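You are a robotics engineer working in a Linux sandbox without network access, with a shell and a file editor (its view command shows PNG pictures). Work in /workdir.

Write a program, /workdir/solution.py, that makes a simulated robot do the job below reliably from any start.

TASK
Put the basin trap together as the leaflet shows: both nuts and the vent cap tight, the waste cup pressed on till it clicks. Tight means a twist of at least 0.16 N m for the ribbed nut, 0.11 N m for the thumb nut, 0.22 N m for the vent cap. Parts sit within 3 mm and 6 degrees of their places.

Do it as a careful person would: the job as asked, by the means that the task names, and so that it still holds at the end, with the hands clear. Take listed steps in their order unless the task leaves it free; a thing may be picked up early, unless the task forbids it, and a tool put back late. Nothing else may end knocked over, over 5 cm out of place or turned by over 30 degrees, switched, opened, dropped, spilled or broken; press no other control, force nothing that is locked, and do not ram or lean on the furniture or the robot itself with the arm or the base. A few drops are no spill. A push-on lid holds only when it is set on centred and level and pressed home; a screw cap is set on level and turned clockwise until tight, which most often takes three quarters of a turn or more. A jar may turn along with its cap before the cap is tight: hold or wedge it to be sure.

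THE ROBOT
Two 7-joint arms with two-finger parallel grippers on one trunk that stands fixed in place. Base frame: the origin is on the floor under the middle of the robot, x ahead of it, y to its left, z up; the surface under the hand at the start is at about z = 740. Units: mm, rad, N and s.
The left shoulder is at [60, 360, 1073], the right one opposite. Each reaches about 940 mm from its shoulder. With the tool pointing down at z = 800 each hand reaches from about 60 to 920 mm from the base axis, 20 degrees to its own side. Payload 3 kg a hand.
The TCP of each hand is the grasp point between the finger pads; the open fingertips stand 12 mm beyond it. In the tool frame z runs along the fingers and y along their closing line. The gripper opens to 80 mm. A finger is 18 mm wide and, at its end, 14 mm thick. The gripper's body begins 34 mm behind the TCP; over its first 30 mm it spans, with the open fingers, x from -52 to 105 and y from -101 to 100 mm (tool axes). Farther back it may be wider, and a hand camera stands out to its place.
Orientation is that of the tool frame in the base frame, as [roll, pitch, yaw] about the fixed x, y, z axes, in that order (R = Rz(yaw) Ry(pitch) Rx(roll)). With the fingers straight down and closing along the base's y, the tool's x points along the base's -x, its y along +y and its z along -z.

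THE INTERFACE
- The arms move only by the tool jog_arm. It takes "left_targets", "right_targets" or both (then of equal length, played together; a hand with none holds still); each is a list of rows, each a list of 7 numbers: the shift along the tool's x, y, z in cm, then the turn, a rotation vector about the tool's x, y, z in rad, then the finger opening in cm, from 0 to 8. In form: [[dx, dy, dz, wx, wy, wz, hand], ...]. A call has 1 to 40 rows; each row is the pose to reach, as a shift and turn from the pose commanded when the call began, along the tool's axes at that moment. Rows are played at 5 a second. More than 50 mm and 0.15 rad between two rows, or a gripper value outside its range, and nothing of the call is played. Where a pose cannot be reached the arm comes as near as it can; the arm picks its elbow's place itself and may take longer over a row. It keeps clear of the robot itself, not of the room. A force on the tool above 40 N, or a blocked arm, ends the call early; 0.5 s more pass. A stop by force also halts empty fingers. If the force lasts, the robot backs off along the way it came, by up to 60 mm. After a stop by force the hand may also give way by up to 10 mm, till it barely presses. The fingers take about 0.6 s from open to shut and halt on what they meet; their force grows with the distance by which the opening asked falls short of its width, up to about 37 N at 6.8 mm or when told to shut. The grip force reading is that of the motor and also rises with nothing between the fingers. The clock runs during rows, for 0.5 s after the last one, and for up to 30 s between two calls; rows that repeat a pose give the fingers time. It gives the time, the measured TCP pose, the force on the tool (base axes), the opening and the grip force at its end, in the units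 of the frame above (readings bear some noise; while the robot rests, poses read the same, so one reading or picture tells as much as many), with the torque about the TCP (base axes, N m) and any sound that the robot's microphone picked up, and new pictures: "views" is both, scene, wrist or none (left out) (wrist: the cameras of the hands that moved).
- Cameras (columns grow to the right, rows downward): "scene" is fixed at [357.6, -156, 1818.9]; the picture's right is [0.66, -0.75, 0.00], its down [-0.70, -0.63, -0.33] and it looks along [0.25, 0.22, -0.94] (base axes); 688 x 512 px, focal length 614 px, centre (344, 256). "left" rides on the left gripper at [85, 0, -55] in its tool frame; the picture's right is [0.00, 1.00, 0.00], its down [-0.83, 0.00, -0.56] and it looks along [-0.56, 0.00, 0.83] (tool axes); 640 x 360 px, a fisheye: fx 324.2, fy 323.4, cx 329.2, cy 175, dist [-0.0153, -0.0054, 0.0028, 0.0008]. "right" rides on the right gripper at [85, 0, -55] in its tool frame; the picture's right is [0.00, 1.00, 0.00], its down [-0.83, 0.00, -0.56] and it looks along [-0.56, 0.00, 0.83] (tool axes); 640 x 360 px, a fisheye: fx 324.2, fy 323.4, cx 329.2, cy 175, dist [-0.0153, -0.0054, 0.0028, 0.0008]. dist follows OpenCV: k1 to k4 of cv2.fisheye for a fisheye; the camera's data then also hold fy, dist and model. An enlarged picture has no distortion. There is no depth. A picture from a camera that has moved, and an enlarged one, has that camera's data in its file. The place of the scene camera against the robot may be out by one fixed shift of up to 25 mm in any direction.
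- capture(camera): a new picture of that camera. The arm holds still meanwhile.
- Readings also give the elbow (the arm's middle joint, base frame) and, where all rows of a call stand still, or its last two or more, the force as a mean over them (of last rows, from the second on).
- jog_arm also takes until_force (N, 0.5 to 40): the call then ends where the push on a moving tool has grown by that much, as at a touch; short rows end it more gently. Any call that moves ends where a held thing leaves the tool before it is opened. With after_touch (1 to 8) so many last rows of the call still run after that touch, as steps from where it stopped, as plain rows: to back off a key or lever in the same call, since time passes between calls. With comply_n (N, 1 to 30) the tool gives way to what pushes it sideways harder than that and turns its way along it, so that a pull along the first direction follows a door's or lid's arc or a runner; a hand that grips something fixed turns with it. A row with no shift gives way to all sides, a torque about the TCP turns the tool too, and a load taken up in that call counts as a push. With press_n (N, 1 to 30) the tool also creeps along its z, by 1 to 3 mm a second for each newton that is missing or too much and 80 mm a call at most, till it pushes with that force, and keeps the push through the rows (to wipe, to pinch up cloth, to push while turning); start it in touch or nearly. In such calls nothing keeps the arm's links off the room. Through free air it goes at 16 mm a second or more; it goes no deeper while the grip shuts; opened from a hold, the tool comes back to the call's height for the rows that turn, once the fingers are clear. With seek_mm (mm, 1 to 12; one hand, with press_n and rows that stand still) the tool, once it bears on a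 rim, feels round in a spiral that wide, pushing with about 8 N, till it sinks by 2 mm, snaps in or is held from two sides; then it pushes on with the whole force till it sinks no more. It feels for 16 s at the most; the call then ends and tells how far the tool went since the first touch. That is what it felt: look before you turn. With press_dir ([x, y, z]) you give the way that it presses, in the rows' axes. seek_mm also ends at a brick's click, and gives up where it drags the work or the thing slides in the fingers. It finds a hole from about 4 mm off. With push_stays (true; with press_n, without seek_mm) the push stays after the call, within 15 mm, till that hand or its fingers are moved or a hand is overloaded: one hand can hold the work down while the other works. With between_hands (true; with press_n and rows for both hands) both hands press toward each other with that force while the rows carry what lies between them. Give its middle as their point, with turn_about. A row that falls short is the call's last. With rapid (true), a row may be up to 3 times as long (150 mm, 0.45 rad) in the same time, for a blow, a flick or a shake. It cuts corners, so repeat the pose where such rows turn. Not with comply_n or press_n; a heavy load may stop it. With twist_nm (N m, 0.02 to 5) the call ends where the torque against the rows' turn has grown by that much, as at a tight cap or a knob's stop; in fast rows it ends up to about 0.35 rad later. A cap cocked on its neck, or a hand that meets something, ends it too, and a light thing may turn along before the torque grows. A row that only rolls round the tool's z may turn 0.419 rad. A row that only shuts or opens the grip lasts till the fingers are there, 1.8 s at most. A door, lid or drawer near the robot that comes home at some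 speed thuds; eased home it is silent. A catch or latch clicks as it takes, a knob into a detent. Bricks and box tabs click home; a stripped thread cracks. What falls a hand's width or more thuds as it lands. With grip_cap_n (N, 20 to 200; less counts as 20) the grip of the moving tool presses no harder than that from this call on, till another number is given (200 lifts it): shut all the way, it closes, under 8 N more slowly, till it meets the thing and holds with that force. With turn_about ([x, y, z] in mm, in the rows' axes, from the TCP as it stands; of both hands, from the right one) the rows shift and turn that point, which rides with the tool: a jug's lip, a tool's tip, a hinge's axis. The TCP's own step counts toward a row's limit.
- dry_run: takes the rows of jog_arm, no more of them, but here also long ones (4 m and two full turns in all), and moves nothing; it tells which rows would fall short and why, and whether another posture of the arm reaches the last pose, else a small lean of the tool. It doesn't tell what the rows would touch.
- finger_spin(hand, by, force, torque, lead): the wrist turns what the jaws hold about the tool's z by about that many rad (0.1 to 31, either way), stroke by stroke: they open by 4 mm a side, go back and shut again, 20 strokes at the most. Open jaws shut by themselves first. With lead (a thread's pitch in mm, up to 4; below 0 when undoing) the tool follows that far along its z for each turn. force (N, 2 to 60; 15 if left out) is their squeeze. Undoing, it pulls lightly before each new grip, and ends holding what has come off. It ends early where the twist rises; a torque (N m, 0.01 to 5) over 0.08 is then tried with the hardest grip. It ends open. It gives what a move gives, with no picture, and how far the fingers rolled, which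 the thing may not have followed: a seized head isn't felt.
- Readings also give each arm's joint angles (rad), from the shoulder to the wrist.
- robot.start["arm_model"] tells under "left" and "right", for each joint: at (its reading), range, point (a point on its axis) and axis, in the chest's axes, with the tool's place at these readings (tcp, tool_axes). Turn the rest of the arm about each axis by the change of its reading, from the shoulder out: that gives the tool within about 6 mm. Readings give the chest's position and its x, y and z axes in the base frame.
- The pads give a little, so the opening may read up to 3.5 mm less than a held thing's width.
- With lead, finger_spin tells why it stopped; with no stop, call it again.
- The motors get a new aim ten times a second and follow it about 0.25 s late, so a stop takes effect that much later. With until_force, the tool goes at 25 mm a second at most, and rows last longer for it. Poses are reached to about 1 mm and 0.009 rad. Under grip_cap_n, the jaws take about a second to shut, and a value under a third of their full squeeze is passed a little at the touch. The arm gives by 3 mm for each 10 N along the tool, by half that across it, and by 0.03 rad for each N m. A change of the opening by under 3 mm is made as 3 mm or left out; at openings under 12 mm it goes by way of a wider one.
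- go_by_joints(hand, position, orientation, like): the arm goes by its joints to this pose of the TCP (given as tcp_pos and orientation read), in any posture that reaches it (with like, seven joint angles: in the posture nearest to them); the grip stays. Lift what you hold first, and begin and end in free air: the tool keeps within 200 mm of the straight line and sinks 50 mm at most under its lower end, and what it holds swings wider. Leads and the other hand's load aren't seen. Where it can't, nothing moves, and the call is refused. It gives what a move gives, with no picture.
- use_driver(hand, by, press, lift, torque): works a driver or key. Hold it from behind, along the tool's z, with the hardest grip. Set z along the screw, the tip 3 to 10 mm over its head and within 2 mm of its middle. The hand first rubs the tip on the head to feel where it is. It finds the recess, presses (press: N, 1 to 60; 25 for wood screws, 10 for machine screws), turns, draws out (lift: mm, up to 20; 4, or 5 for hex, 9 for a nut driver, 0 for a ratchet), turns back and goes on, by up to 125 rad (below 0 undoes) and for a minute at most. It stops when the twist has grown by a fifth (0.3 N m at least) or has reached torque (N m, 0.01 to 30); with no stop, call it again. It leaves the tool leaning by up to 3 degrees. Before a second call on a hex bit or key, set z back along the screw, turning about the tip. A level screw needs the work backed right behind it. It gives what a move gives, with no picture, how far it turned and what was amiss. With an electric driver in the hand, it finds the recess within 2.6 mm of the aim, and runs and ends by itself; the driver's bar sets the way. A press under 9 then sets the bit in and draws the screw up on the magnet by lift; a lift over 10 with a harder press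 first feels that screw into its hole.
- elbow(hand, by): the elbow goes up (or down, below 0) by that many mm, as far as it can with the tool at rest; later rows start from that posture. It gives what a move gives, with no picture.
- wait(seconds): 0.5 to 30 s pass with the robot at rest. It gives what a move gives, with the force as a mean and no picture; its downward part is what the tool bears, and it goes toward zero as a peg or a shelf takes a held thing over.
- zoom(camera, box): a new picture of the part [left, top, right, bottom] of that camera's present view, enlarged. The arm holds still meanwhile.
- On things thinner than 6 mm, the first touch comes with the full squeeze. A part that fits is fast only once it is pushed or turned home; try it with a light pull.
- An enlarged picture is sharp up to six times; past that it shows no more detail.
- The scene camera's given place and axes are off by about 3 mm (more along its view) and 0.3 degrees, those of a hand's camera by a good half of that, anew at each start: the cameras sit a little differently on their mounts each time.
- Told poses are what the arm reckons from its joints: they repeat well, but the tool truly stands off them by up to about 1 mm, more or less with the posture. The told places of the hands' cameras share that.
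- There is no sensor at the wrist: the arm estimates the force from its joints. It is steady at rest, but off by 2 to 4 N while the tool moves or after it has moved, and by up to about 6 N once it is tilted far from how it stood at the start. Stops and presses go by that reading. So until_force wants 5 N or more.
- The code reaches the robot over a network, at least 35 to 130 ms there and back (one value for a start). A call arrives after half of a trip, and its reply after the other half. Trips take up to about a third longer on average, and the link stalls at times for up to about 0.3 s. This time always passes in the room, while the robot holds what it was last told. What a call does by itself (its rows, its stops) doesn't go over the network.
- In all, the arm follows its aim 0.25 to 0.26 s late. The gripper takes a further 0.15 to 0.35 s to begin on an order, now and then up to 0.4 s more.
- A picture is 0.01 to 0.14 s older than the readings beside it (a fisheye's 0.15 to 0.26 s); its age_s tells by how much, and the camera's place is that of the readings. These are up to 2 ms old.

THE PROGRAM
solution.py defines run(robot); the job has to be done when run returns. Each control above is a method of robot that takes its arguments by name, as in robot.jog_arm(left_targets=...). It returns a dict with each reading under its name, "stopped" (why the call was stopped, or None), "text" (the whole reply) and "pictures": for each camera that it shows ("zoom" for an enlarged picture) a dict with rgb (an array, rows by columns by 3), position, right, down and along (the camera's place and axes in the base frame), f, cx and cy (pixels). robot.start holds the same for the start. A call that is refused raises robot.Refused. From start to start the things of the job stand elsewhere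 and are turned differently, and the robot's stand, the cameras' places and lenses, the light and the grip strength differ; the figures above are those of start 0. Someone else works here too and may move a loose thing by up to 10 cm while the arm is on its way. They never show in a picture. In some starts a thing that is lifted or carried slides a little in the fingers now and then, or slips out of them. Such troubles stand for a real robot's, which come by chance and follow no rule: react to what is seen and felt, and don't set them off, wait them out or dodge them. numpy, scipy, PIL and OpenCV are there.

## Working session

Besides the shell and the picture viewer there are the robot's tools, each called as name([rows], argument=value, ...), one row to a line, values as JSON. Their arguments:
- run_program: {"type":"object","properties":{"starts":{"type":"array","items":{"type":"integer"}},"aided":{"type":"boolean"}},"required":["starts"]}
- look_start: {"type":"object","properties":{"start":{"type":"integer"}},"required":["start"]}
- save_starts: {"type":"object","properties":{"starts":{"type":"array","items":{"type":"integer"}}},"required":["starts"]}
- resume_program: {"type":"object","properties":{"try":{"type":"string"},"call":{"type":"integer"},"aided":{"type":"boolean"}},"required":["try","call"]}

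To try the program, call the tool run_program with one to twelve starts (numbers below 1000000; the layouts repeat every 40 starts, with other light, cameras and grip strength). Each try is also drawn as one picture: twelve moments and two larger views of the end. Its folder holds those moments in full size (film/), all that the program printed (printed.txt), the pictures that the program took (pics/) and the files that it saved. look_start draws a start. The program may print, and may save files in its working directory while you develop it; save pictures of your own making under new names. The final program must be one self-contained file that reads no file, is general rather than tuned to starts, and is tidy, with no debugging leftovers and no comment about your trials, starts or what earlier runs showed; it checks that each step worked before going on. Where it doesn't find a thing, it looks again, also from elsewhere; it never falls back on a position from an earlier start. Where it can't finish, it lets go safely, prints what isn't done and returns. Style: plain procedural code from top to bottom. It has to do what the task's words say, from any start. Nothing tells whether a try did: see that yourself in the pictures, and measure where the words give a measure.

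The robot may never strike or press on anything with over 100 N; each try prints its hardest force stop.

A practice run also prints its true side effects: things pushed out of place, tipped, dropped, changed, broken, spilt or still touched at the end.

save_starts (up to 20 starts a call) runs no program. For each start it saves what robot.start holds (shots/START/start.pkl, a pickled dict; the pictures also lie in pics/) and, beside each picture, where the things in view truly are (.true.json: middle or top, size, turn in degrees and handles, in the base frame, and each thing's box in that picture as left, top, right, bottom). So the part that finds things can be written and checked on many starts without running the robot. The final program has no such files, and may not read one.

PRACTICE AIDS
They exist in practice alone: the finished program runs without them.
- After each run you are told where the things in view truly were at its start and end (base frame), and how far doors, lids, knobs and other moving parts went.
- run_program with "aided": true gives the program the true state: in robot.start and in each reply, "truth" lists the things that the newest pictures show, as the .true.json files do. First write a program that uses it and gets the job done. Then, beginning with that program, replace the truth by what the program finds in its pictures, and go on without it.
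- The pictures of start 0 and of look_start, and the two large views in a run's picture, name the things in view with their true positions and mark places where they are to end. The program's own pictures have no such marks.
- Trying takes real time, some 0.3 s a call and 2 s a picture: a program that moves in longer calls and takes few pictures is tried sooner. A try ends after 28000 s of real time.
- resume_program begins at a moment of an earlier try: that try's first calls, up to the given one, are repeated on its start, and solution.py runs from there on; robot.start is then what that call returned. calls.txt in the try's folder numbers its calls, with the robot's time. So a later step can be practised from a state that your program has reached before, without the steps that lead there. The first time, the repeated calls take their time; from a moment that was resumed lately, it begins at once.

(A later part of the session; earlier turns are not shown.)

```bash
cd /workdir && ls -la . src dev data && wc -l src/*.py
```

```text
.:
total 132
drwxr-xr-x 10 agent agent  4096 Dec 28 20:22 .
drwxr-xr-x 22 root  root   4096 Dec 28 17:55 ..
drwxr-xr-x  2 agent agent  4096 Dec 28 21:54 __pycache__
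drwxr-xr-x  3 agent agent  4096 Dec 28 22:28 data
drwxr-xr-x  2 agent agent  4096 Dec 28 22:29 dev
drwxr-xr-x  2 agent agent  4096 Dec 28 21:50 pics
drwxr-xr-x 46 agent agent  4096 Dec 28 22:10 runs
drwxr-xr-x 22 agent agent  4096 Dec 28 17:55 shots
-rw-r--r--  1 agent agent 85029 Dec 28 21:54 solution.py
drwxr-xr-x  2 agent agent  4096 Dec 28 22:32 src
drwxr-xr-x  3 agent agent  4096 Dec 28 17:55 start0

data:
total 50312
drwxr-xr-x  3 agent agent    4096 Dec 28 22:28 .
drwxr-xr-x 10 agent agent    4096 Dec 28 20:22 ..
-rw-r--r--  1 agent agent    4892 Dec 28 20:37 fixtures.pkl
drwxr-xr-x  2 agent agent    4096 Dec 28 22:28 src_v1
-rw-r--r--  1 agent agent 2621999 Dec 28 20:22 survey_0.pkl
-rw-r--r--  1 agent agent 2244023 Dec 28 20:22 survey_1.pkl
-rw-r--r--  1 agent agent 2708735 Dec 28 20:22 survey_10.pkl
-rw-r--r--  1 agent agent 2714367 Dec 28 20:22 survey_11.pkl
-rw-r--r--  1 agent agent 2391353 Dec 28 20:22 survey_12.pkl
-rw-r--r--  1 agent agent 2789425 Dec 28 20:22 survey_13.pkl
-rw-r--r--  1 agent agent 2592039 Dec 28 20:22 survey_14.pkl
-rw-r--r--  1 agent agent 2538674 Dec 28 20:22 survey_15.pkl
-rw-r--r--  1 agent agent 2824205 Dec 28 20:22 survey_16.pkl
-rw-r--r--  1 agent agent 2603852 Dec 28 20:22 survey_17.pkl
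-rw-r--r--  1 agent agent 2383833 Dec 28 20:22 survey_18.pkl
-rw-r--r--  1 agent agent 2542876 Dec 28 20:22 survey_19.pkl
-rw-r--r--  1 agent agent 2288868 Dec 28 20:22 survey_2.pkl
-rw-r--r--  1 agent agent 2744922 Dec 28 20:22 survey_3.pkl
-rw-r--r--  1 agent agent 2715425 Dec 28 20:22 survey_4.pkl
-rw-r--r--  1 agent agent 2523403 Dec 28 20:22 survey_5.pkl
-rw-r--r--  1 agent agent 2612139 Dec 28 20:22 survey_6.pkl
-rw-r--r--  1 agent agent 2487004 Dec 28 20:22 survey_7.pkl
-rw-r--r--  1 agent agent 2513348 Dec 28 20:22 survey_8.pkl
-rw-r--r--  1 agent agent 2622210 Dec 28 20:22 survey_9.pkl

dev:
total 108
drwxr-xr-x  2 agent agent 4096 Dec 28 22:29 .
drwxr-xr-x 10 agent agent 4096 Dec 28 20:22 ..
-rw-r--r--  1 agent agent 2010 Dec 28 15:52 base0.py
-rw-r--r--  1 agent agent 6390 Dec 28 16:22 cal.py
-rw-r--r--  1 agent agent 1333 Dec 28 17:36 dbg.py
-rw-r--r--  1 agent agent  783 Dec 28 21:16 ed.py
-rw-r--r--  1 agent agent 5466 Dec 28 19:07 exp.py
-rw-r--r--  1 agent agent 4934 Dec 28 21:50 log.py
-rwxr-xr-x  1 agent agent  289 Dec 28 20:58 mk.sh
-rwxr-xr-x  1 agent agent  987 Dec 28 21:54 rs.sh
-rw-r--r--  1 agent agent  563 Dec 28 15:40 sheet.py
-rw-r--r--  1 agent agent  674 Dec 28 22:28 t_bias.py
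-rw-r--r--  1 agent agent 1688 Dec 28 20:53 t_col.py
-rw-r--r--  1 agent agent 2051 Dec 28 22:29 t_fall.py
-rw-r--r--  1 agent agent 1048 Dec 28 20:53 t_fit.py
-rw-r--r--  1 agent agent 1545 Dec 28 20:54 t_grip.py
-rw-r--r--  1 agent agent 1196 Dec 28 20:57 t_hold.py
-rw-r--r--  1 agent agent 1443 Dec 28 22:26 t_hold2.py
-rw-r--r--  1 agent agent 1746 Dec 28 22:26 t_l3.py
-rw-r--r--  1 agent agent 1156 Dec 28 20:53 t_ortho.py
-rw-r--r--  1 agent agent 1032 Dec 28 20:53 t_parts.py
-rw-r--r--  1 agent agent 1070 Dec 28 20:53 t_sur.py
-rw-r--r--  1 agent agent 1436 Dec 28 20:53 util.py
-rw-r--r--  1 agent agent 3079 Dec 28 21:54 x_drop.py

src:
total 108
drwxr-xr-x  2 agent agent  4096 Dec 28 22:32 .
drwxr-xr-x 10 agent agent  4096 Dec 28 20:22 ..
-rw-r--r--  1 agent agent  8435 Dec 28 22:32 10_shapes.py
-rw-r--r--  1 agent agent  8539 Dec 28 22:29 20_fit.py
-rw-r--r--  1 agent agent  7887 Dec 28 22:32 30_motion.py
-rw-r--r--  1 agent agent 12424 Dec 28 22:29 40_survey.py
-rw-r--r--  1 agent agent  8829 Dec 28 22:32 50_reach.py
-rw-r--r--  1 agent agent  6163 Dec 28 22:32 60_look.py
-rw-r--r--  1 agent agent  3498 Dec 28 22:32 65_search.py
-rw-r--r--  1 agent agent 12708 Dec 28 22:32 70_take.py
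-rw-r--r--  1 agent agent 10509 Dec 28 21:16 80_mount.py
  186 src/10_shapes.py
  150 src/20_fit.py
  167 src/30_motion.py
  225 src/40_survey.py
  166 src/50_reach.py
  120 src/60_look.py
   73 src/65_search.py
  249 src/70_take.py
  230 src/80_mount.py
 1566 total
```

```bash
cd /workdir && cat src/00*.py src/10*.py src/20*.py src/30*.py
```

```text
"""Puts the basin trap together as the leaflet shows. Units: mm, rad, N."""
from collections import namedtuple

import cv2
import numpy as np
from scipy.optimize import least_squares, linear_sum_assignment
from scipy.spatial.transform import Rotation

UP = np.array([0.0, 0.0, 1.0])
TABLE = 740.0


# ---------------------------------------------------------------- the parts

def ring_profile(inner, outer, height, inner_bevel, outer_bevel):
    a, b = inner_bevel, outer_bevel
    return [(inner + a, 0), (outer - b, 0), (outer, b), (outer, height - b), (outer - b, height),
            (inner + a, height), (inner, height - a), (inner, a)]


# Every part is round. Its half section is a list of (radius, height over its foot).
# The two necks of the trap body count their heights from their rims.
PROFILE = {
    'pipe': [(13.35, 0), (15, 0), (15.95, 1), (15.95, 56.1), (16, 56.1), (16, 62), (15.95, 62), (15.95, 84), (15, 85), (13.35, 85)],
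    'washer': ring_profile(16.5, 20.65, 8, 1.0, 0.8),
    'nut': [(22.7, 0), (25.9, 0), (25.9, 23.8), (24.7, 25), (16.75, 25), (16.75, 22.5), (21.4, 22.5), (21.4, 1.3)],
    'ring': ring_profile(18.55, 23.4, 5, 1.3, 1.3),
    'seat': [(0, 0), (10.8, 0), (12, 1.2), (12, 14.3), (15.95, 14.3), (15.95, 22), (14.95, 23), (9.65, 23), (8.45, 21.8),
             (8.45, 3), (0, 3)],
    'float': [(0, 0), (7.1, 0), (8, 0.9), (8, 15), (7.1, 15.9), (6, 15.9), (6, 31.8), (5.15, 32.7), (0, 32.7)],
    'cap': [(19.65, 0), (22.75, 0), (22.75, 39.5), (21.5, 40.8), (0, 40.8), (0, 38), (18.4, 38), (18.4, 1.25)],
    'cup': [(16.5, 0), (20.4, 0), (20.4, 35.8), (28.3, 35.8), (28.3, 39.2), (20.4, 39.2), (20.4, 43.3), (19.4, 44.3),
            (17.35, 44.3), (17.35, 26), (4.5, 26), (4.5, 42.7), (3, 42.7), (3, 66.5), (2, 67.5), (0, 67.5), (0, 22),
            (16.5, 22)],
    'gasket': ring_profile(20.9, 28.3, 6, 1.0, 0.4),
    'strainer': [(3.6, 0), (28.3, 0), (28.3, 2), (27.3, 3), (8, 3), (8, 11), (3.6, 11)],
    'thumb': ring_profile(3.35, 12.35, 12.4, 0.35, 1.0),
    'cover': [(13, 0), (16, 0), (16, 11), (26.9, 11), (26.9, 16), (18, 18.8), (9, 20.4), (0, 21), (0, 12), (13, 12)],
    'inlet': [(16.4, -40), (20.85, -40), (20.85, -1), (19.85, 0), (17.9, 0), (16.4, -1.5)],
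    'vent': [(12.5, -45), (20.85, -45), (20.85, -22), (23.35, -22), (23.35, -18), (17.95, -18), (17.95, -1.2),
             (16.75, 0), (13.7, 0), (12.5, -1.2)],
}
RADIUS = {name: max(r for r, z in section) for name, section in PROFILE.items()}
BORE = {name: min(r for r, z in section) for name, section in PROFILE.items()}
HEIGHT = {name: max(z for r, z in section) for name, section in PROFILE.items()}
RINGS = ('washer', 'ring', 'gasket')
EITHER_WAY_UP = (*RINGS, 'thumb')
TITLE = {'pipe': 'inlet pipe', 'washer': 'blue washer', 'nut': 'ribbed nut', 'ring': 'red ring', 'seat': 'valve seat',
         'float': 'valve float', 'cap': 'vent cap', 'cup': 'waste cup', 'gasket': 'black gasket', 'strainer': 'strainer',
         'thumb': 'thumb nut', 'cover': 'drain cover', 'inlet': 'inlet neck', 'vent': 'vent neck'}

# The leaflet's steps in their order. Each gives the part's neck and what it is aimed at, then three heights of its
# foot over the neck's rim: where it is clear of everything, where the hand brings it, and where it ends.
Step = namedtuple('Step', 'neck guide clear set_on home')
STEPS = {
    'pipe': Step('inlet', 'inlet', 0, -30.5, -30.5),
    'washer': Step('inlet', 'pipe', 54.5, 52.5, 0),
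    'nut': Step('inlet', 'pipe', 54.5, -4.5, -13.5),
    'ring': Step('vent', 'vent', 0, -1.2, -18),
    'seat': Step('vent', 'vent', 0, -14.3, -14.3),
    'float': Step('vent', 'seat', 8.7, -11.5, -11),
    'cap': Step('vent', 'seat', 22.5, -2.4, -12),
    'cup': Step('inlet', 'pipe', 54.5, 36.4, 35.1),
    'gasket': Step('inlet', 'cup', 102.6, 78, 74.3),
    'strainer': Step('inlet', 'cup', 102.6, 80.4, 80.4),
    'thumb': Step('inlet', 'cup', 102.6, 96.4, 91.5),
    'cover': Step('inlet', 'thumb', 104, 92, 92),
}
# The height of the fingertips over a part's foot and the opening that the jaws then read. Rings are held by their wall.
GRIP = {'pipe': (62, 31.2), 'washer': (1.6, 5), 'nut': (17, 50.7), 'ring': (1.4, 5.5), 'seat': (15.5, 31.2),
        'float': (22, 10.6), 'cap': (22, 45.5), 'cup': (28, 55.6), 'gasket': (1.4, 7.8), 'strainer': (4, 14.8),
        'thumb': (2.2, 23.6), 'cover': (5, 52.4)}
# A part that has fallen over is gripped where it is widest, so far over its foot.
WAIST = {'pipe': 60, 'nut': 15, 'seat': 18, 'float': 14, 'cap': 22, 'cup': 37.5, 'strainer': 3, 'thumb': 9, 'cover': 13.5}
# The twist to which the threads are turned (N m), well over what counts as tight, and their pitch.
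THREADS = {'nut': (0.3, 3), 'cap': (0.36, 3), 'thumb': (0.2, 1)}
# A ring is tipped by so much as it goes on, so that its far side hooks over first.
HOOK = {'washer': 0.11, 'ring': 0.11, 'gasket': 0.0}
FINGERTIP = 12.3
PALM = 34.0


def steps_before(name):
    return list(STEPS)[:list(STEPS).index(name)]


# ---------------------------------------------------------------- geometry

def unit(v):
    return v / np.maximum(np.linalg.norm(v, axis=-1, keepdims=True), 1e-9)


def turn(vector):
    return Rotation.from_rotvec(vector).as_matrix()


def angle_between(a, b):
    return float(np.arccos(np.clip(a @ b, -1, 1)))


def swing(a, b):
    """The shortest turn that takes the direction a to b."""
    normal = np.cross(a, b)
    if np.linalg.norm(normal) < 1e-6:
        normal = np.cross(a, [0.6, 0.8, 0.0])
    return turn(unit(normal) * angle_between(a, b))


def circle(radius, height, count):
    a = (np.arange(count) + 0.5) * 2 * np.pi / count
    return np.c_[radius * np.cos(a), radius * np.sin(a), np.full(count, float(height))]


def hull_points(name, foot, axis, above=-99):
    """Points on the rims of a part that stands with its foot and axis as given."""
    local = np.vstack([circle(r, max(z, above), 20) for r, z in PROFILE[name]])
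    return foot + local @ swing(UP, axis).T


def skin(name):
    """Circles on a part's surface, about a millimetre apart."""
    section = np.array(PROFILE[name], float)
    return np.array([circle(*(a + (b - a) * s), 20) for a, b in zip(section, np.roll(section, -1, 0))
                     for s in np.arange(0, 1, 1 / np.ceil(np.linalg.norm(b - a)))])


SKIN = {name: skin(name) for name in PROFILE}


def resting_tilts(name):
    """For each degree of tilt, the tilt (rad) at which a part comes to rest when it is let go so on the table."""
    rims, tilts = SKIN[name][:, 0], np.radians(np.arange(181))
    radii = np.hypot(rims[:, 0], rims[:, 1])
    middle = np.average(rims[:, 2], weights=radii)
    height = (np.outer(np.sin(tilts), radii) + np.outer(np.cos(tilts), middle - rims[:, 2])).max(1)
    lower = np.array([max(k - 3, 0) + height[max(k - 3, 0):k + 4].argmin() for k in range(181)])
    for _ in range(7):
        lower = lower[lower]
    return tilts[lower]


RESTS = {name: resting_tilts(name) for name in STEPS}


def tilt_of(axis):
    return angle_between(axis, UP)


def upright(axis):
    return tilt_of(axis) < 0.15


def leaning(tilt, towards):
    """The axis of a part that is tilted so far in this direction."""
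    return np.array([np.sin(tilt) * np.cos(towards), np.sin(tilt) * np.sin(towards), np.cos(tilt)])


def middle_of(name, foot, axis):
    return foot + axis * HEIGHT[name] / 2


def laid(name, place, axis):
    """The foot of a part with this axis that lies on the level of a place, with its middle over it."""
    foot = place - axis * HEIGHT[name] / 2
    return foot + UP * (place[2] - hull_points(name, foot, axis)[:, 2].min())


def project(picture, points):
    """The pixels at which a picture shows points of the base frame."""
    d = (points - picture['position']) @ np.array([picture['right'], picture['down'], picture['along']]).T
    x, y, z = d[..., 0], d[..., 1], d[..., 2]
    if picture.get('model') == 'fisheye':
        r = np.maximum(np.hypot(x, y), 1e-6)
        t = np.arctan2(r, z)
        scale = t * np.polyval([*picture['dist'][::-1], 1], t * t) / r
    else:
        scale = 1 / np.maximum(z, 1e-3)
    return np.stack([picture['cx'] - 0.5 + picture['f'] * x * scale,
                     picture['cy'] - 0.5 + picture.get('fy', picture['f']) * y * scale], -1)


def paint_hull(mask, picture, points, value=1):
    pixels = np.clip(project(picture, points), -5000, 5000).round().astype(np.int32)
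    cv2.fillConvexPoly(mask, cv2.convexHull(pixels), value)


# ---------------------------------------------------------------- measuring a part by its edges

# A measured pose, the share of the part's outline that lies on edges of the picture, and how much more of all its
# edges is borne out than not.
Fit = namedtuple('Fit', 'foot axis share support')


def in_sight(points, eye, stack):
    """Which points are seen from eye past a stack of parts, each given by its name and the height of its foot."""
    section = np.zeros((3200, 320), np.uint8)
    for name, height in stack:
        cv2.fillPoly(section, [np.round((np.array(PROFILE[name]) + [0, height + 160]) * 10).astype(np.int32)], 1)
    section = cv2.erode(section, np.ones((3, 3), np.uint8))
    rays = points[:, None] + unit(eye - points)[:, None] * np.geomspace(0.3, 90, 160)[:, None]
    rows = np.clip((rays[..., 2] + 160.05) * 10, 0, 3199).astype(int)
    columns = np.clip((np.hypot(rays[..., 0], rays[..., 1]) + 0.05) * 10, 0, 319).astype(int)
    return ~section[rows, columns].any(1)


def visible_edges(name, eye, above, stack):
    """Points, tangents and weights of the edges seen from eye, in the part's frame. Outlines weigh 1, creases less."""
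    section = np.array(PROFILE[name], float)
    points, tangents, weights = [], [], []
    for i, (r, z) in enumerate(section):
        r_next, z_next = section[(i + 1) % len(section)]
        sides = unit(np.array([section[i] - section[i - 1], [r_next - r, z_next - z]]))
        if r > 1 and sides[0] @ sides[1] < 0.95:
            radial = circle(1, 0, int(24 + 2.5 * r))
            rim = radial * r + UP * z
            facing = [((radial * dz - UP * dr) * (eye - rim)).sum(1) > 0 for dr, dz in sides]
            convex = sides[0, 0] * sides[1, 1] > sides[0, 1] * sides[1, 0]
            keep = facing[0] | facing[1] if convex else facing[0] & facing[1]
            points.append(rim[keep])
            tangents.append(np.cross(UP, radial)[keep])
            weights.append(np.where(facing[0] ^ facing[1], 1.0, 0.4 if convex else 0.15)[keep])
        if r > 1 and r_next == r and z_next - z > 4 and np.hypot(*eye[:2]) > r + 1:
            heights = np.arange(z + 1, z_next - 0.5, 1.5)
            for sign in (-1, 1):
                a = np.arctan2(eye[1], eye[0]) + sign * np.arccos(r / np.hypot(*eye[:2]))
                points.append([r * np.cos(a), r * np.sin(a), 0] + np.outer(heights, UP))
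                tangents.append(np.tile(UP, (len(heights), 1)))
                weights.append(np.full(len(heights), 0.15 if name in ('nut', 'cap', 'thumb', 'inlet', 'vent') else 1.0))
    points, tangents, weights = np.vstack(points), np.vstack(tangents), np.concatenate(weights)
    keep = in_sight(points, eye, [(name, 0), *stack]) & (points[:, 2] >= above)
    return points[keep], tangents[keep], weights[keep]


def edge_maps(rgb):
    """The smoothed picture; for twelve directions, how clearly each pixel lies on an edge across it (0 to 1); the grain."""
    smooth = cv2.GaussianBlur(np.sqrt(rgb.astype(np.float32)) * 16, (0, 0), 1.1)
    gx, gy = cv2.Sobel(smooth, -1, 1, 0) / 8, cv2.Sobel(smooth, -1, 0, 1) / 8
    xx, xy, yy = (cv2.GaussianBlur(m.sum(2), (0, 0), 0.8) for m in (gx * gx, gx * gy, gy * gy))
    grain = float(np.median(np.sqrt(xx + yy)))
    across = [np.sqrt(np.abs(xx * c * c + 2 * xy * c * s + yy * s * s))
              for c, s in ((float(np.cos(a)), float(np.sin(a))) for a in np.arange(12) * np.pi / 12)]
    clear = [np.maximum(across[k] - across[(k + 6) % 12] - 0.6 * grain, 0) for k in range(12)]
    return smooth, [m / (m + 1.0 + grain) for m in clear], grain


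def spread_maps(maps, width):
    """The edge maps with their edges widened by so many pixels, and how many times smaller they are made."""
    shrink = max(1, int(width / 1.5))
    size = 2 * int(width * 0.6) + 1
    wide = [cv2.dilate(m, np.ones((size, size), np.uint8))[::shrink, ::shrink] for m in maps]
    return np.array([np.pad(cv2.GaussianBlur(m, (0, 0), 0.6 * width / shrink), 1) for m in wide]), shrink


def fit_part(picture, name, foot, axis=UP, sideways=6.0, depth=4.0, tilt=0.0, above=-12, stack=()):
    """Lays a part's edges over those of an enlarged picture, searching so far round the given pose."""
    if 'edges' not in picture:
        picture['edges'] = edge_maps(picture['rgb'])
    smooth, maps, grain = picture['edges']
    hidden = np.pad(picture['hidden'][3:-3, 3:-3], 3, constant_values=1)
    limit = np.array(hidden.shape[::-1]) - 1
    frame = swing(UP, axis)
    top = foot + axis * HEIGHT[name]
    sight = swing(UP, unit(top - picture['position']))
    px_per_mm = picture['f'] / ((top - picture['position']) @ picture['along'])
    span = np.array([sideways, sideways, depth, tilt, tilt])
    lever = max(RADIUS[name], 0.5 * (HEIGHT[name] - max(above, 0)))
    per_mm = np.array([1, 1, np.linalg.norm(top - picture['position']) / lever, 1.5 / lever, 1.5 / lever])

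    def poses(x):
        return top + x[:, :3] @ sight.T, frame @ turn(np.c_[x[:, 3:], np.zeros(len(x))])

    def pixels(x, points):
        tops, frames = poses(x)
        return project(picture, tops[:, None] + (points - UP * HEIGHT[name]) @ frames.transpose(0, 2, 1))

    def edges(x):
        tops, frames = poses(x[None])
        eye = (picture['position'] - tops[0]) @ frames[0] + UP * HEIGHT[name]
        points, tangents, weights = visible_edges(name, eye, above, stack)
        at = pixels(x[None], points)[0]
        normals = unit(pixels(x[None], points + 0.1 * tangents)[0] - at)[:, ::-1] * [1, -1]
        u, v = np.clip(at.round(), 0, limit).astype(int).T
        keep = hidden[v, u] == 0
        return points[keep], normals[keep], weights[keep]

    def scores(x, seen, spread):
        (points, normals, weights), (wide, shrink) = seen, spread
        bins = np.round(np.arctan2(normals[:, 1], normals[:, 0]) * 12 / np.pi).astype(int) % 12
        at = np.clip(pixels(x, points) / shrink + 1.5, 0, np.array(wide.shape[:0:-1]) - 1).astype(int)
        return wide[bins, at[..., 1], at[..., 0]] @ weights / max(weights.sum(), 1)

    def snap(x, seen, reach):
        points, normals, weights = seen
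        at = pixels(x[None], points)[0]
        steps = np.arange(-reach - 1.5, reach + 1.6, 0.5)
        line = (at[:, None] + normals[:, None] * steps[:, None]).astype(np.float32)
        along = normals[:, None, ::-1].astype(np.float32) * np.float32([1, -1])
        colours = sum(cv2.remap(smooth, line + k * along, None, cv2.INTER_LINEAR) for k in (-4, -2, 0, 2, 4)) / 5
        slope = np.linalg.norm(colours[:, 4:] - colours[:, :-4], axis=2) / 2
        before, here, after = slope[:, :-2], slope[:, 1:-1], slope[:, 2:]
        peaks = np.where((here >= before) & (here > after), here, 0)
        pick = np.arange(len(at)), (peaks * np.exp(-(steps[3:-3] / reach) ** 2)).argmax(1)
        shift = steps[3:-3][pick[1]] + 0.25 * (after - before)[pick] / np.maximum((2 * here - before - after)[pick], 1e-6)
        clear = np.clip(peaks[pick] / (0.5 + grain) - 0.7, 0, 1)
        return at + normals * np.where(clear > 0, shift, 0)[:, None], clear

    random = np.random.default_rng(0)
    cloud = random.uniform(-1, 1, (2500, 5)) * span * random.choice([0.3, 1, 1], (2500, 5))
    best = np.zeros(5)
    for blur in (1.6, 0.8, 0.4, 0.2, 0.1):
        if blur > 0.4 and (span / per_mm).max() < 3 * blur:
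            continue
        spread = spread_maps(maps, max(blur * px_per_mm, 1.0))
        for _ in range(3):
            seen = edges(best)
            if len(seen[0]) < 15:
                return Fit(foot, axis, 0.0, -99.0)
            leaders = cloud[np.argsort(-scores(cloud, seen, spread))[:30]]
            best = leaders[0]
            noise = random.normal(0, 1, (600, 5)) * np.minimum(blur * per_mm, span / 2) * random.choice([0.3, 0.7, 1.5], (600, 1))
            cloud = np.clip(np.vstack([leaders, np.tile(leaders, (20, 1)) + noise]), -1.2 * span, 1.2 * span)
    seen = points, normals, weights = edges(best)
    if len(points) < 15:
        return Fit(foot, axis, 0.0, -99.0)
    for reach in (2.5, 2.0, 1.5):
        found, clear = snap(best, seen, reach)

        def misses(y):
            return np.r_[((pixels((y * span)[None], points)[0] - found) * normals).sum(1) * np.sqrt(weights) * clear, y]

        best = least_squares(misses, best / np.maximum(span, 1e-9), loss='soft_l1', f_scale=0.5).x * span
    tops, frames = poses(best[None])
    axis, clear = frames[0][:, 2], snap(best, seen, 2.0)[1]
    return Fit(tops[0] - axis * HEIGHT[name], axis, np.average(clear, weights=weights ** 3), weights @ (clear - 0.6))


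# ---------------------------------------------------------------- moving and looking

ARMS = {hand: {'bias': np.zeros(3), 'lens_shift': np.zeros(3), 'opening': 80.0, 'holds': None} for hand in ('left', 'right')}
FIXTURES = {}  # trap, board and leaflet: (middle of the foot, yaw)
PARTS = {}  # the necks, and each part that has been seen and isn't held: (foot, axis)
LAST_SEEN = {}  # each part whose place is in doubt: where to look for it first
MOUNTED = []
HEARD = []


class Trouble(Exception):
    """A step did not go as it should."""


def note(reply):
    """Keeps the readings of a reply."""
    for hand, arm in ARMS.items():
        if hand + '_tcp_pos' in reply:
            arm['at'] = reply[hand + '_tcp_pos'] + arm['bias']
            arm['axes'] = Rotation.from_euler('xyz', reply[hand + '_orientation']).as_matrix()
            arm['width'] = reply[hand + '_width']
            arm['force'] = np.array(reply[hand + '_ft_force'], float)
            arm['joints'] = np.array(reply[hand + '_joint angles'], float)
    if 'snap' in str(reply.get('heard')) or 'click' in str(reply.get('heard')):
        HEARD.append(reply['heard'])
    return reply


def read_start(robot):
    note(robot.start)
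    for hand, arm in ARMS.items():
        lens = {key: value for key, value in robot.start['pictures'][hand].items() if key != 'rgb'}
        for key in ('right', 'down', 'along'):
            lens[key] = lens[key] @ arm['axes']
        lens['position'] = (lens['position'] - arm['at']) @ arm['axes']
        model = {key: np.array(value, float) for key, value in robot.start['arm_model'][hand].items()}
        for key in ('point', 'axis', 'tcp', 'tool_axes'):
            model[key] = model[key] @ robot.start['chest axes']
        for key in ('point', 'tcp'):
            model[key] += robot.start['chest position']
        arm.update(model=model, shoulder=model['point'][0], lens=lens)


def tool_axes(yaw, lean=0.0):
    """Fingers down. At yaw 0 the camera is on the robot's side; a lean above 0 swings the fingertips away from it."""
    return turn(UP * yaw) @ np.diag([-1.0, 1.0, -1.0]) @ turn([0, -lean, 0])


def bearing(hand, at):
    """The direction in which points lie from the hand's shoulder."""
    offset = at - ARMS[hand]['shoulder']
    return np.arctan2(offset[..., 1], offset[..., 0])


def easy_yaw(hand, at):
    """The yaw of a tool over this point that has the wrist in the middle of its range."""
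    model = ARMS[hand]['model']
    return bearing(hand, at) - model['axis'][6] @ model['tool_axes'][2] * model['range'][6].mean()


def heading(hand, at, axes):
    """The tool's yaw, counted so that it runs on without a jump over the whole range of the wrist."""
    middle = easy_yaw(hand, at)
    return middle + (np.arctan2(-axes[..., 0, 1], axes[..., 1, 1]) - middle + np.pi) % (2 * np.pi) - np.pi


def poses_between(hand, start, end, step):
    """Tool poses along a straight line, so many mm apart at most. The wrist turns the way that is open to it."""
    yaw = heading(hand, *end) - heading(hand, *start)
    tip = Rotation.from_matrix(start[1].T @ turn(-UP * yaw) @ end[1]).as_rotvec()
    count = int(max(np.linalg.norm(end[0] - start[0]) / step, (abs(yaw) + np.linalg.norm(tip)) / 0.14)) + 1
    return [(start[0] + (end[0] - start[0]) * s, turn(UP * yaw * s) @ start[1] @ turn(tip * s))
            for s in np.arange(1, count + 1) / count]


def follow(robot, hand, poses, **options):
    """Takes the tool through these poses, one a row, until something stops it."""
    arm = ARMS[hand]
    while True:
        turned = np.cumsum([np.linalg.norm(a[1] - b[1]) for a, b in zip([(0, arm['axes'])] + poses, poses)])
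        count = min(np.searchsorted(turned, 4.0), 40)
        batch, poses = poses[:count], poses[count:]
        rows = [[*map(float, (at - arm['at']) @ arm['axes'] / 10),
                 *map(float, Rotation.from_matrix(arm['axes'].T @ axes).as_rotvec()), arm['opening'] / 10] for at, axes in batch]
        reply = note(robot.jog_arm(**{hand + '_targets': rows}, **{key: value for key, value in options.items() if value}))
        if arm['holds'] and ('left the tool' in (reply['stopped'] or '') or arm['width'] < 0.4 * arm['holds']['width']):
            raise lost(hand)
        if reply['stopped'] or not poses:
            return reply


def lost(hand):
    """Notes that a part has slipped out of a hand, and gives the trouble to raise."""
    arm = ARMS[hand]
    name, arm['holds'] = arm['holds']['name'], None
    LAST_SEEN[name] = arm['at']
    return Trouble(f'the {TITLE[name]} slipped out of the fingers')


def move(robot, hand, at=None, axes=None, opening=None, step=30.0, rest=0, **options):
    """Moves the tool in a straight line by so many mm a row, then rests for some rows."""
    arm = ARMS[hand]
    goal = arm['at'] if at is None else at, arm['axes'] if axes is None else axes
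    if opening is not None:
        arm['opening'] = float(np.clip(opening, 0, 80))
    return follow(robot, hand, poses_between(hand, (arm['at'], arm['axes']), goal, step) + [goal] * rest, **options)


def load_pose(hand):
    """The foot and the axis of the part that a hand holds."""
    arm = ARMS[hand]
    return arm['at'] + arm['axes'] @ arm['holds']['foot'], arm['axes'] @ arm['holds']['axis']


def hand_camera(hand):
    """The data of a hand's camera where it is now."""
    arm = ARMS[hand]
    camera = dict(arm['lens'], position=arm['at'] + arm['axes'] @ (arm['lens']['position'] + arm['lens_shift']))
    for key in ('right', 'down', 'along'):
        camera[key] = arm['axes'] @ camera[key]
    return camera


def box_corners(x, y, z):
    return np.array([(a, b, c) for a in x for b in y for c in z], float)


def finger_mask(picture, at, axes, width):
    """What a hand's own fingers cover in its picture."""
    mask, gap = np.zeros(picture['rgb'].shape[:2], np.uint8), width / 2
    pad = box_corners((-10.5, 10.5), (gap - 1.5, gap + 16), (-12, 12.5))
    shank = np.vstack([box_corners((-11, 11), (gap + 5, gap + 17), [-10]), box_corners((-12, 12), (gap + 14, gap + 29), [-36])])
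    for side in (-1, 1):
        for corners in (pad, shank):
            paint_hull(mask, picture, at + (corners * [1, side, 1]) @ axes.T)
    return mask


def close_up(robot, hand, points, margin):
    """An enlarged picture of these points with so many mm round them; what the fingers cover is marked as hidden."""
    arm, camera = ARMS[hand], hand_camera(hand)
    pixels = project(camera, points)
    border = margin * camera['f'] / np.linalg.norm(points.mean(0) - camera['position'])
    low, high = np.maximum(pixels.min(0) - border, 0), np.minimum(pixels.max(0) + border, [640, 360])
    if (high - low).min() < 12:
        raise Trouble('the place is out of view')
    picture = dict(robot.zoom(camera=hand, box=[int(v) for v in (*low, *high)])['pictures']['zoom'])
    picture['position'] = picture['position'] + arm['axes'] @ arm['lens_shift'] + arm['bias']
    picture['hidden'] = finger_mask(picture, arm['at'], arm['axes'], arm['width'])
    return picture


def stack_under(name, foot):
    """The neck and the mounted parts that share this part's place, each with the height of its foot over this one's."""
    return [(other, PARTS[other][0][2] - foot[2]) for other in ('inlet', 'vent', *MOUNTED)
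            if other != name and np.linalg.norm((PARTS[other][0] - foot)[:2]) < 10]


def measure(robot, hand, name, foot, axis=UP, sideways=3.0, above=-12, **search):
    """The fit of a part or a neck to an enlarged picture."""
    holds = ARMS[hand]['holds']
    picture = close_up(robot, hand, hull_points(name, foot, axis, above), sideways + 3)
    if holds and holds['name'] != name:
        paint_hull(picture['hidden'], picture, hull_points(holds['name'], *load_pose(hand)))
    return fit_part(picture, name, foot, axis, sideways, above=above, stack=stack_under(name, foot), **search)

cat: 'src/00*.py': No such file or directory
```

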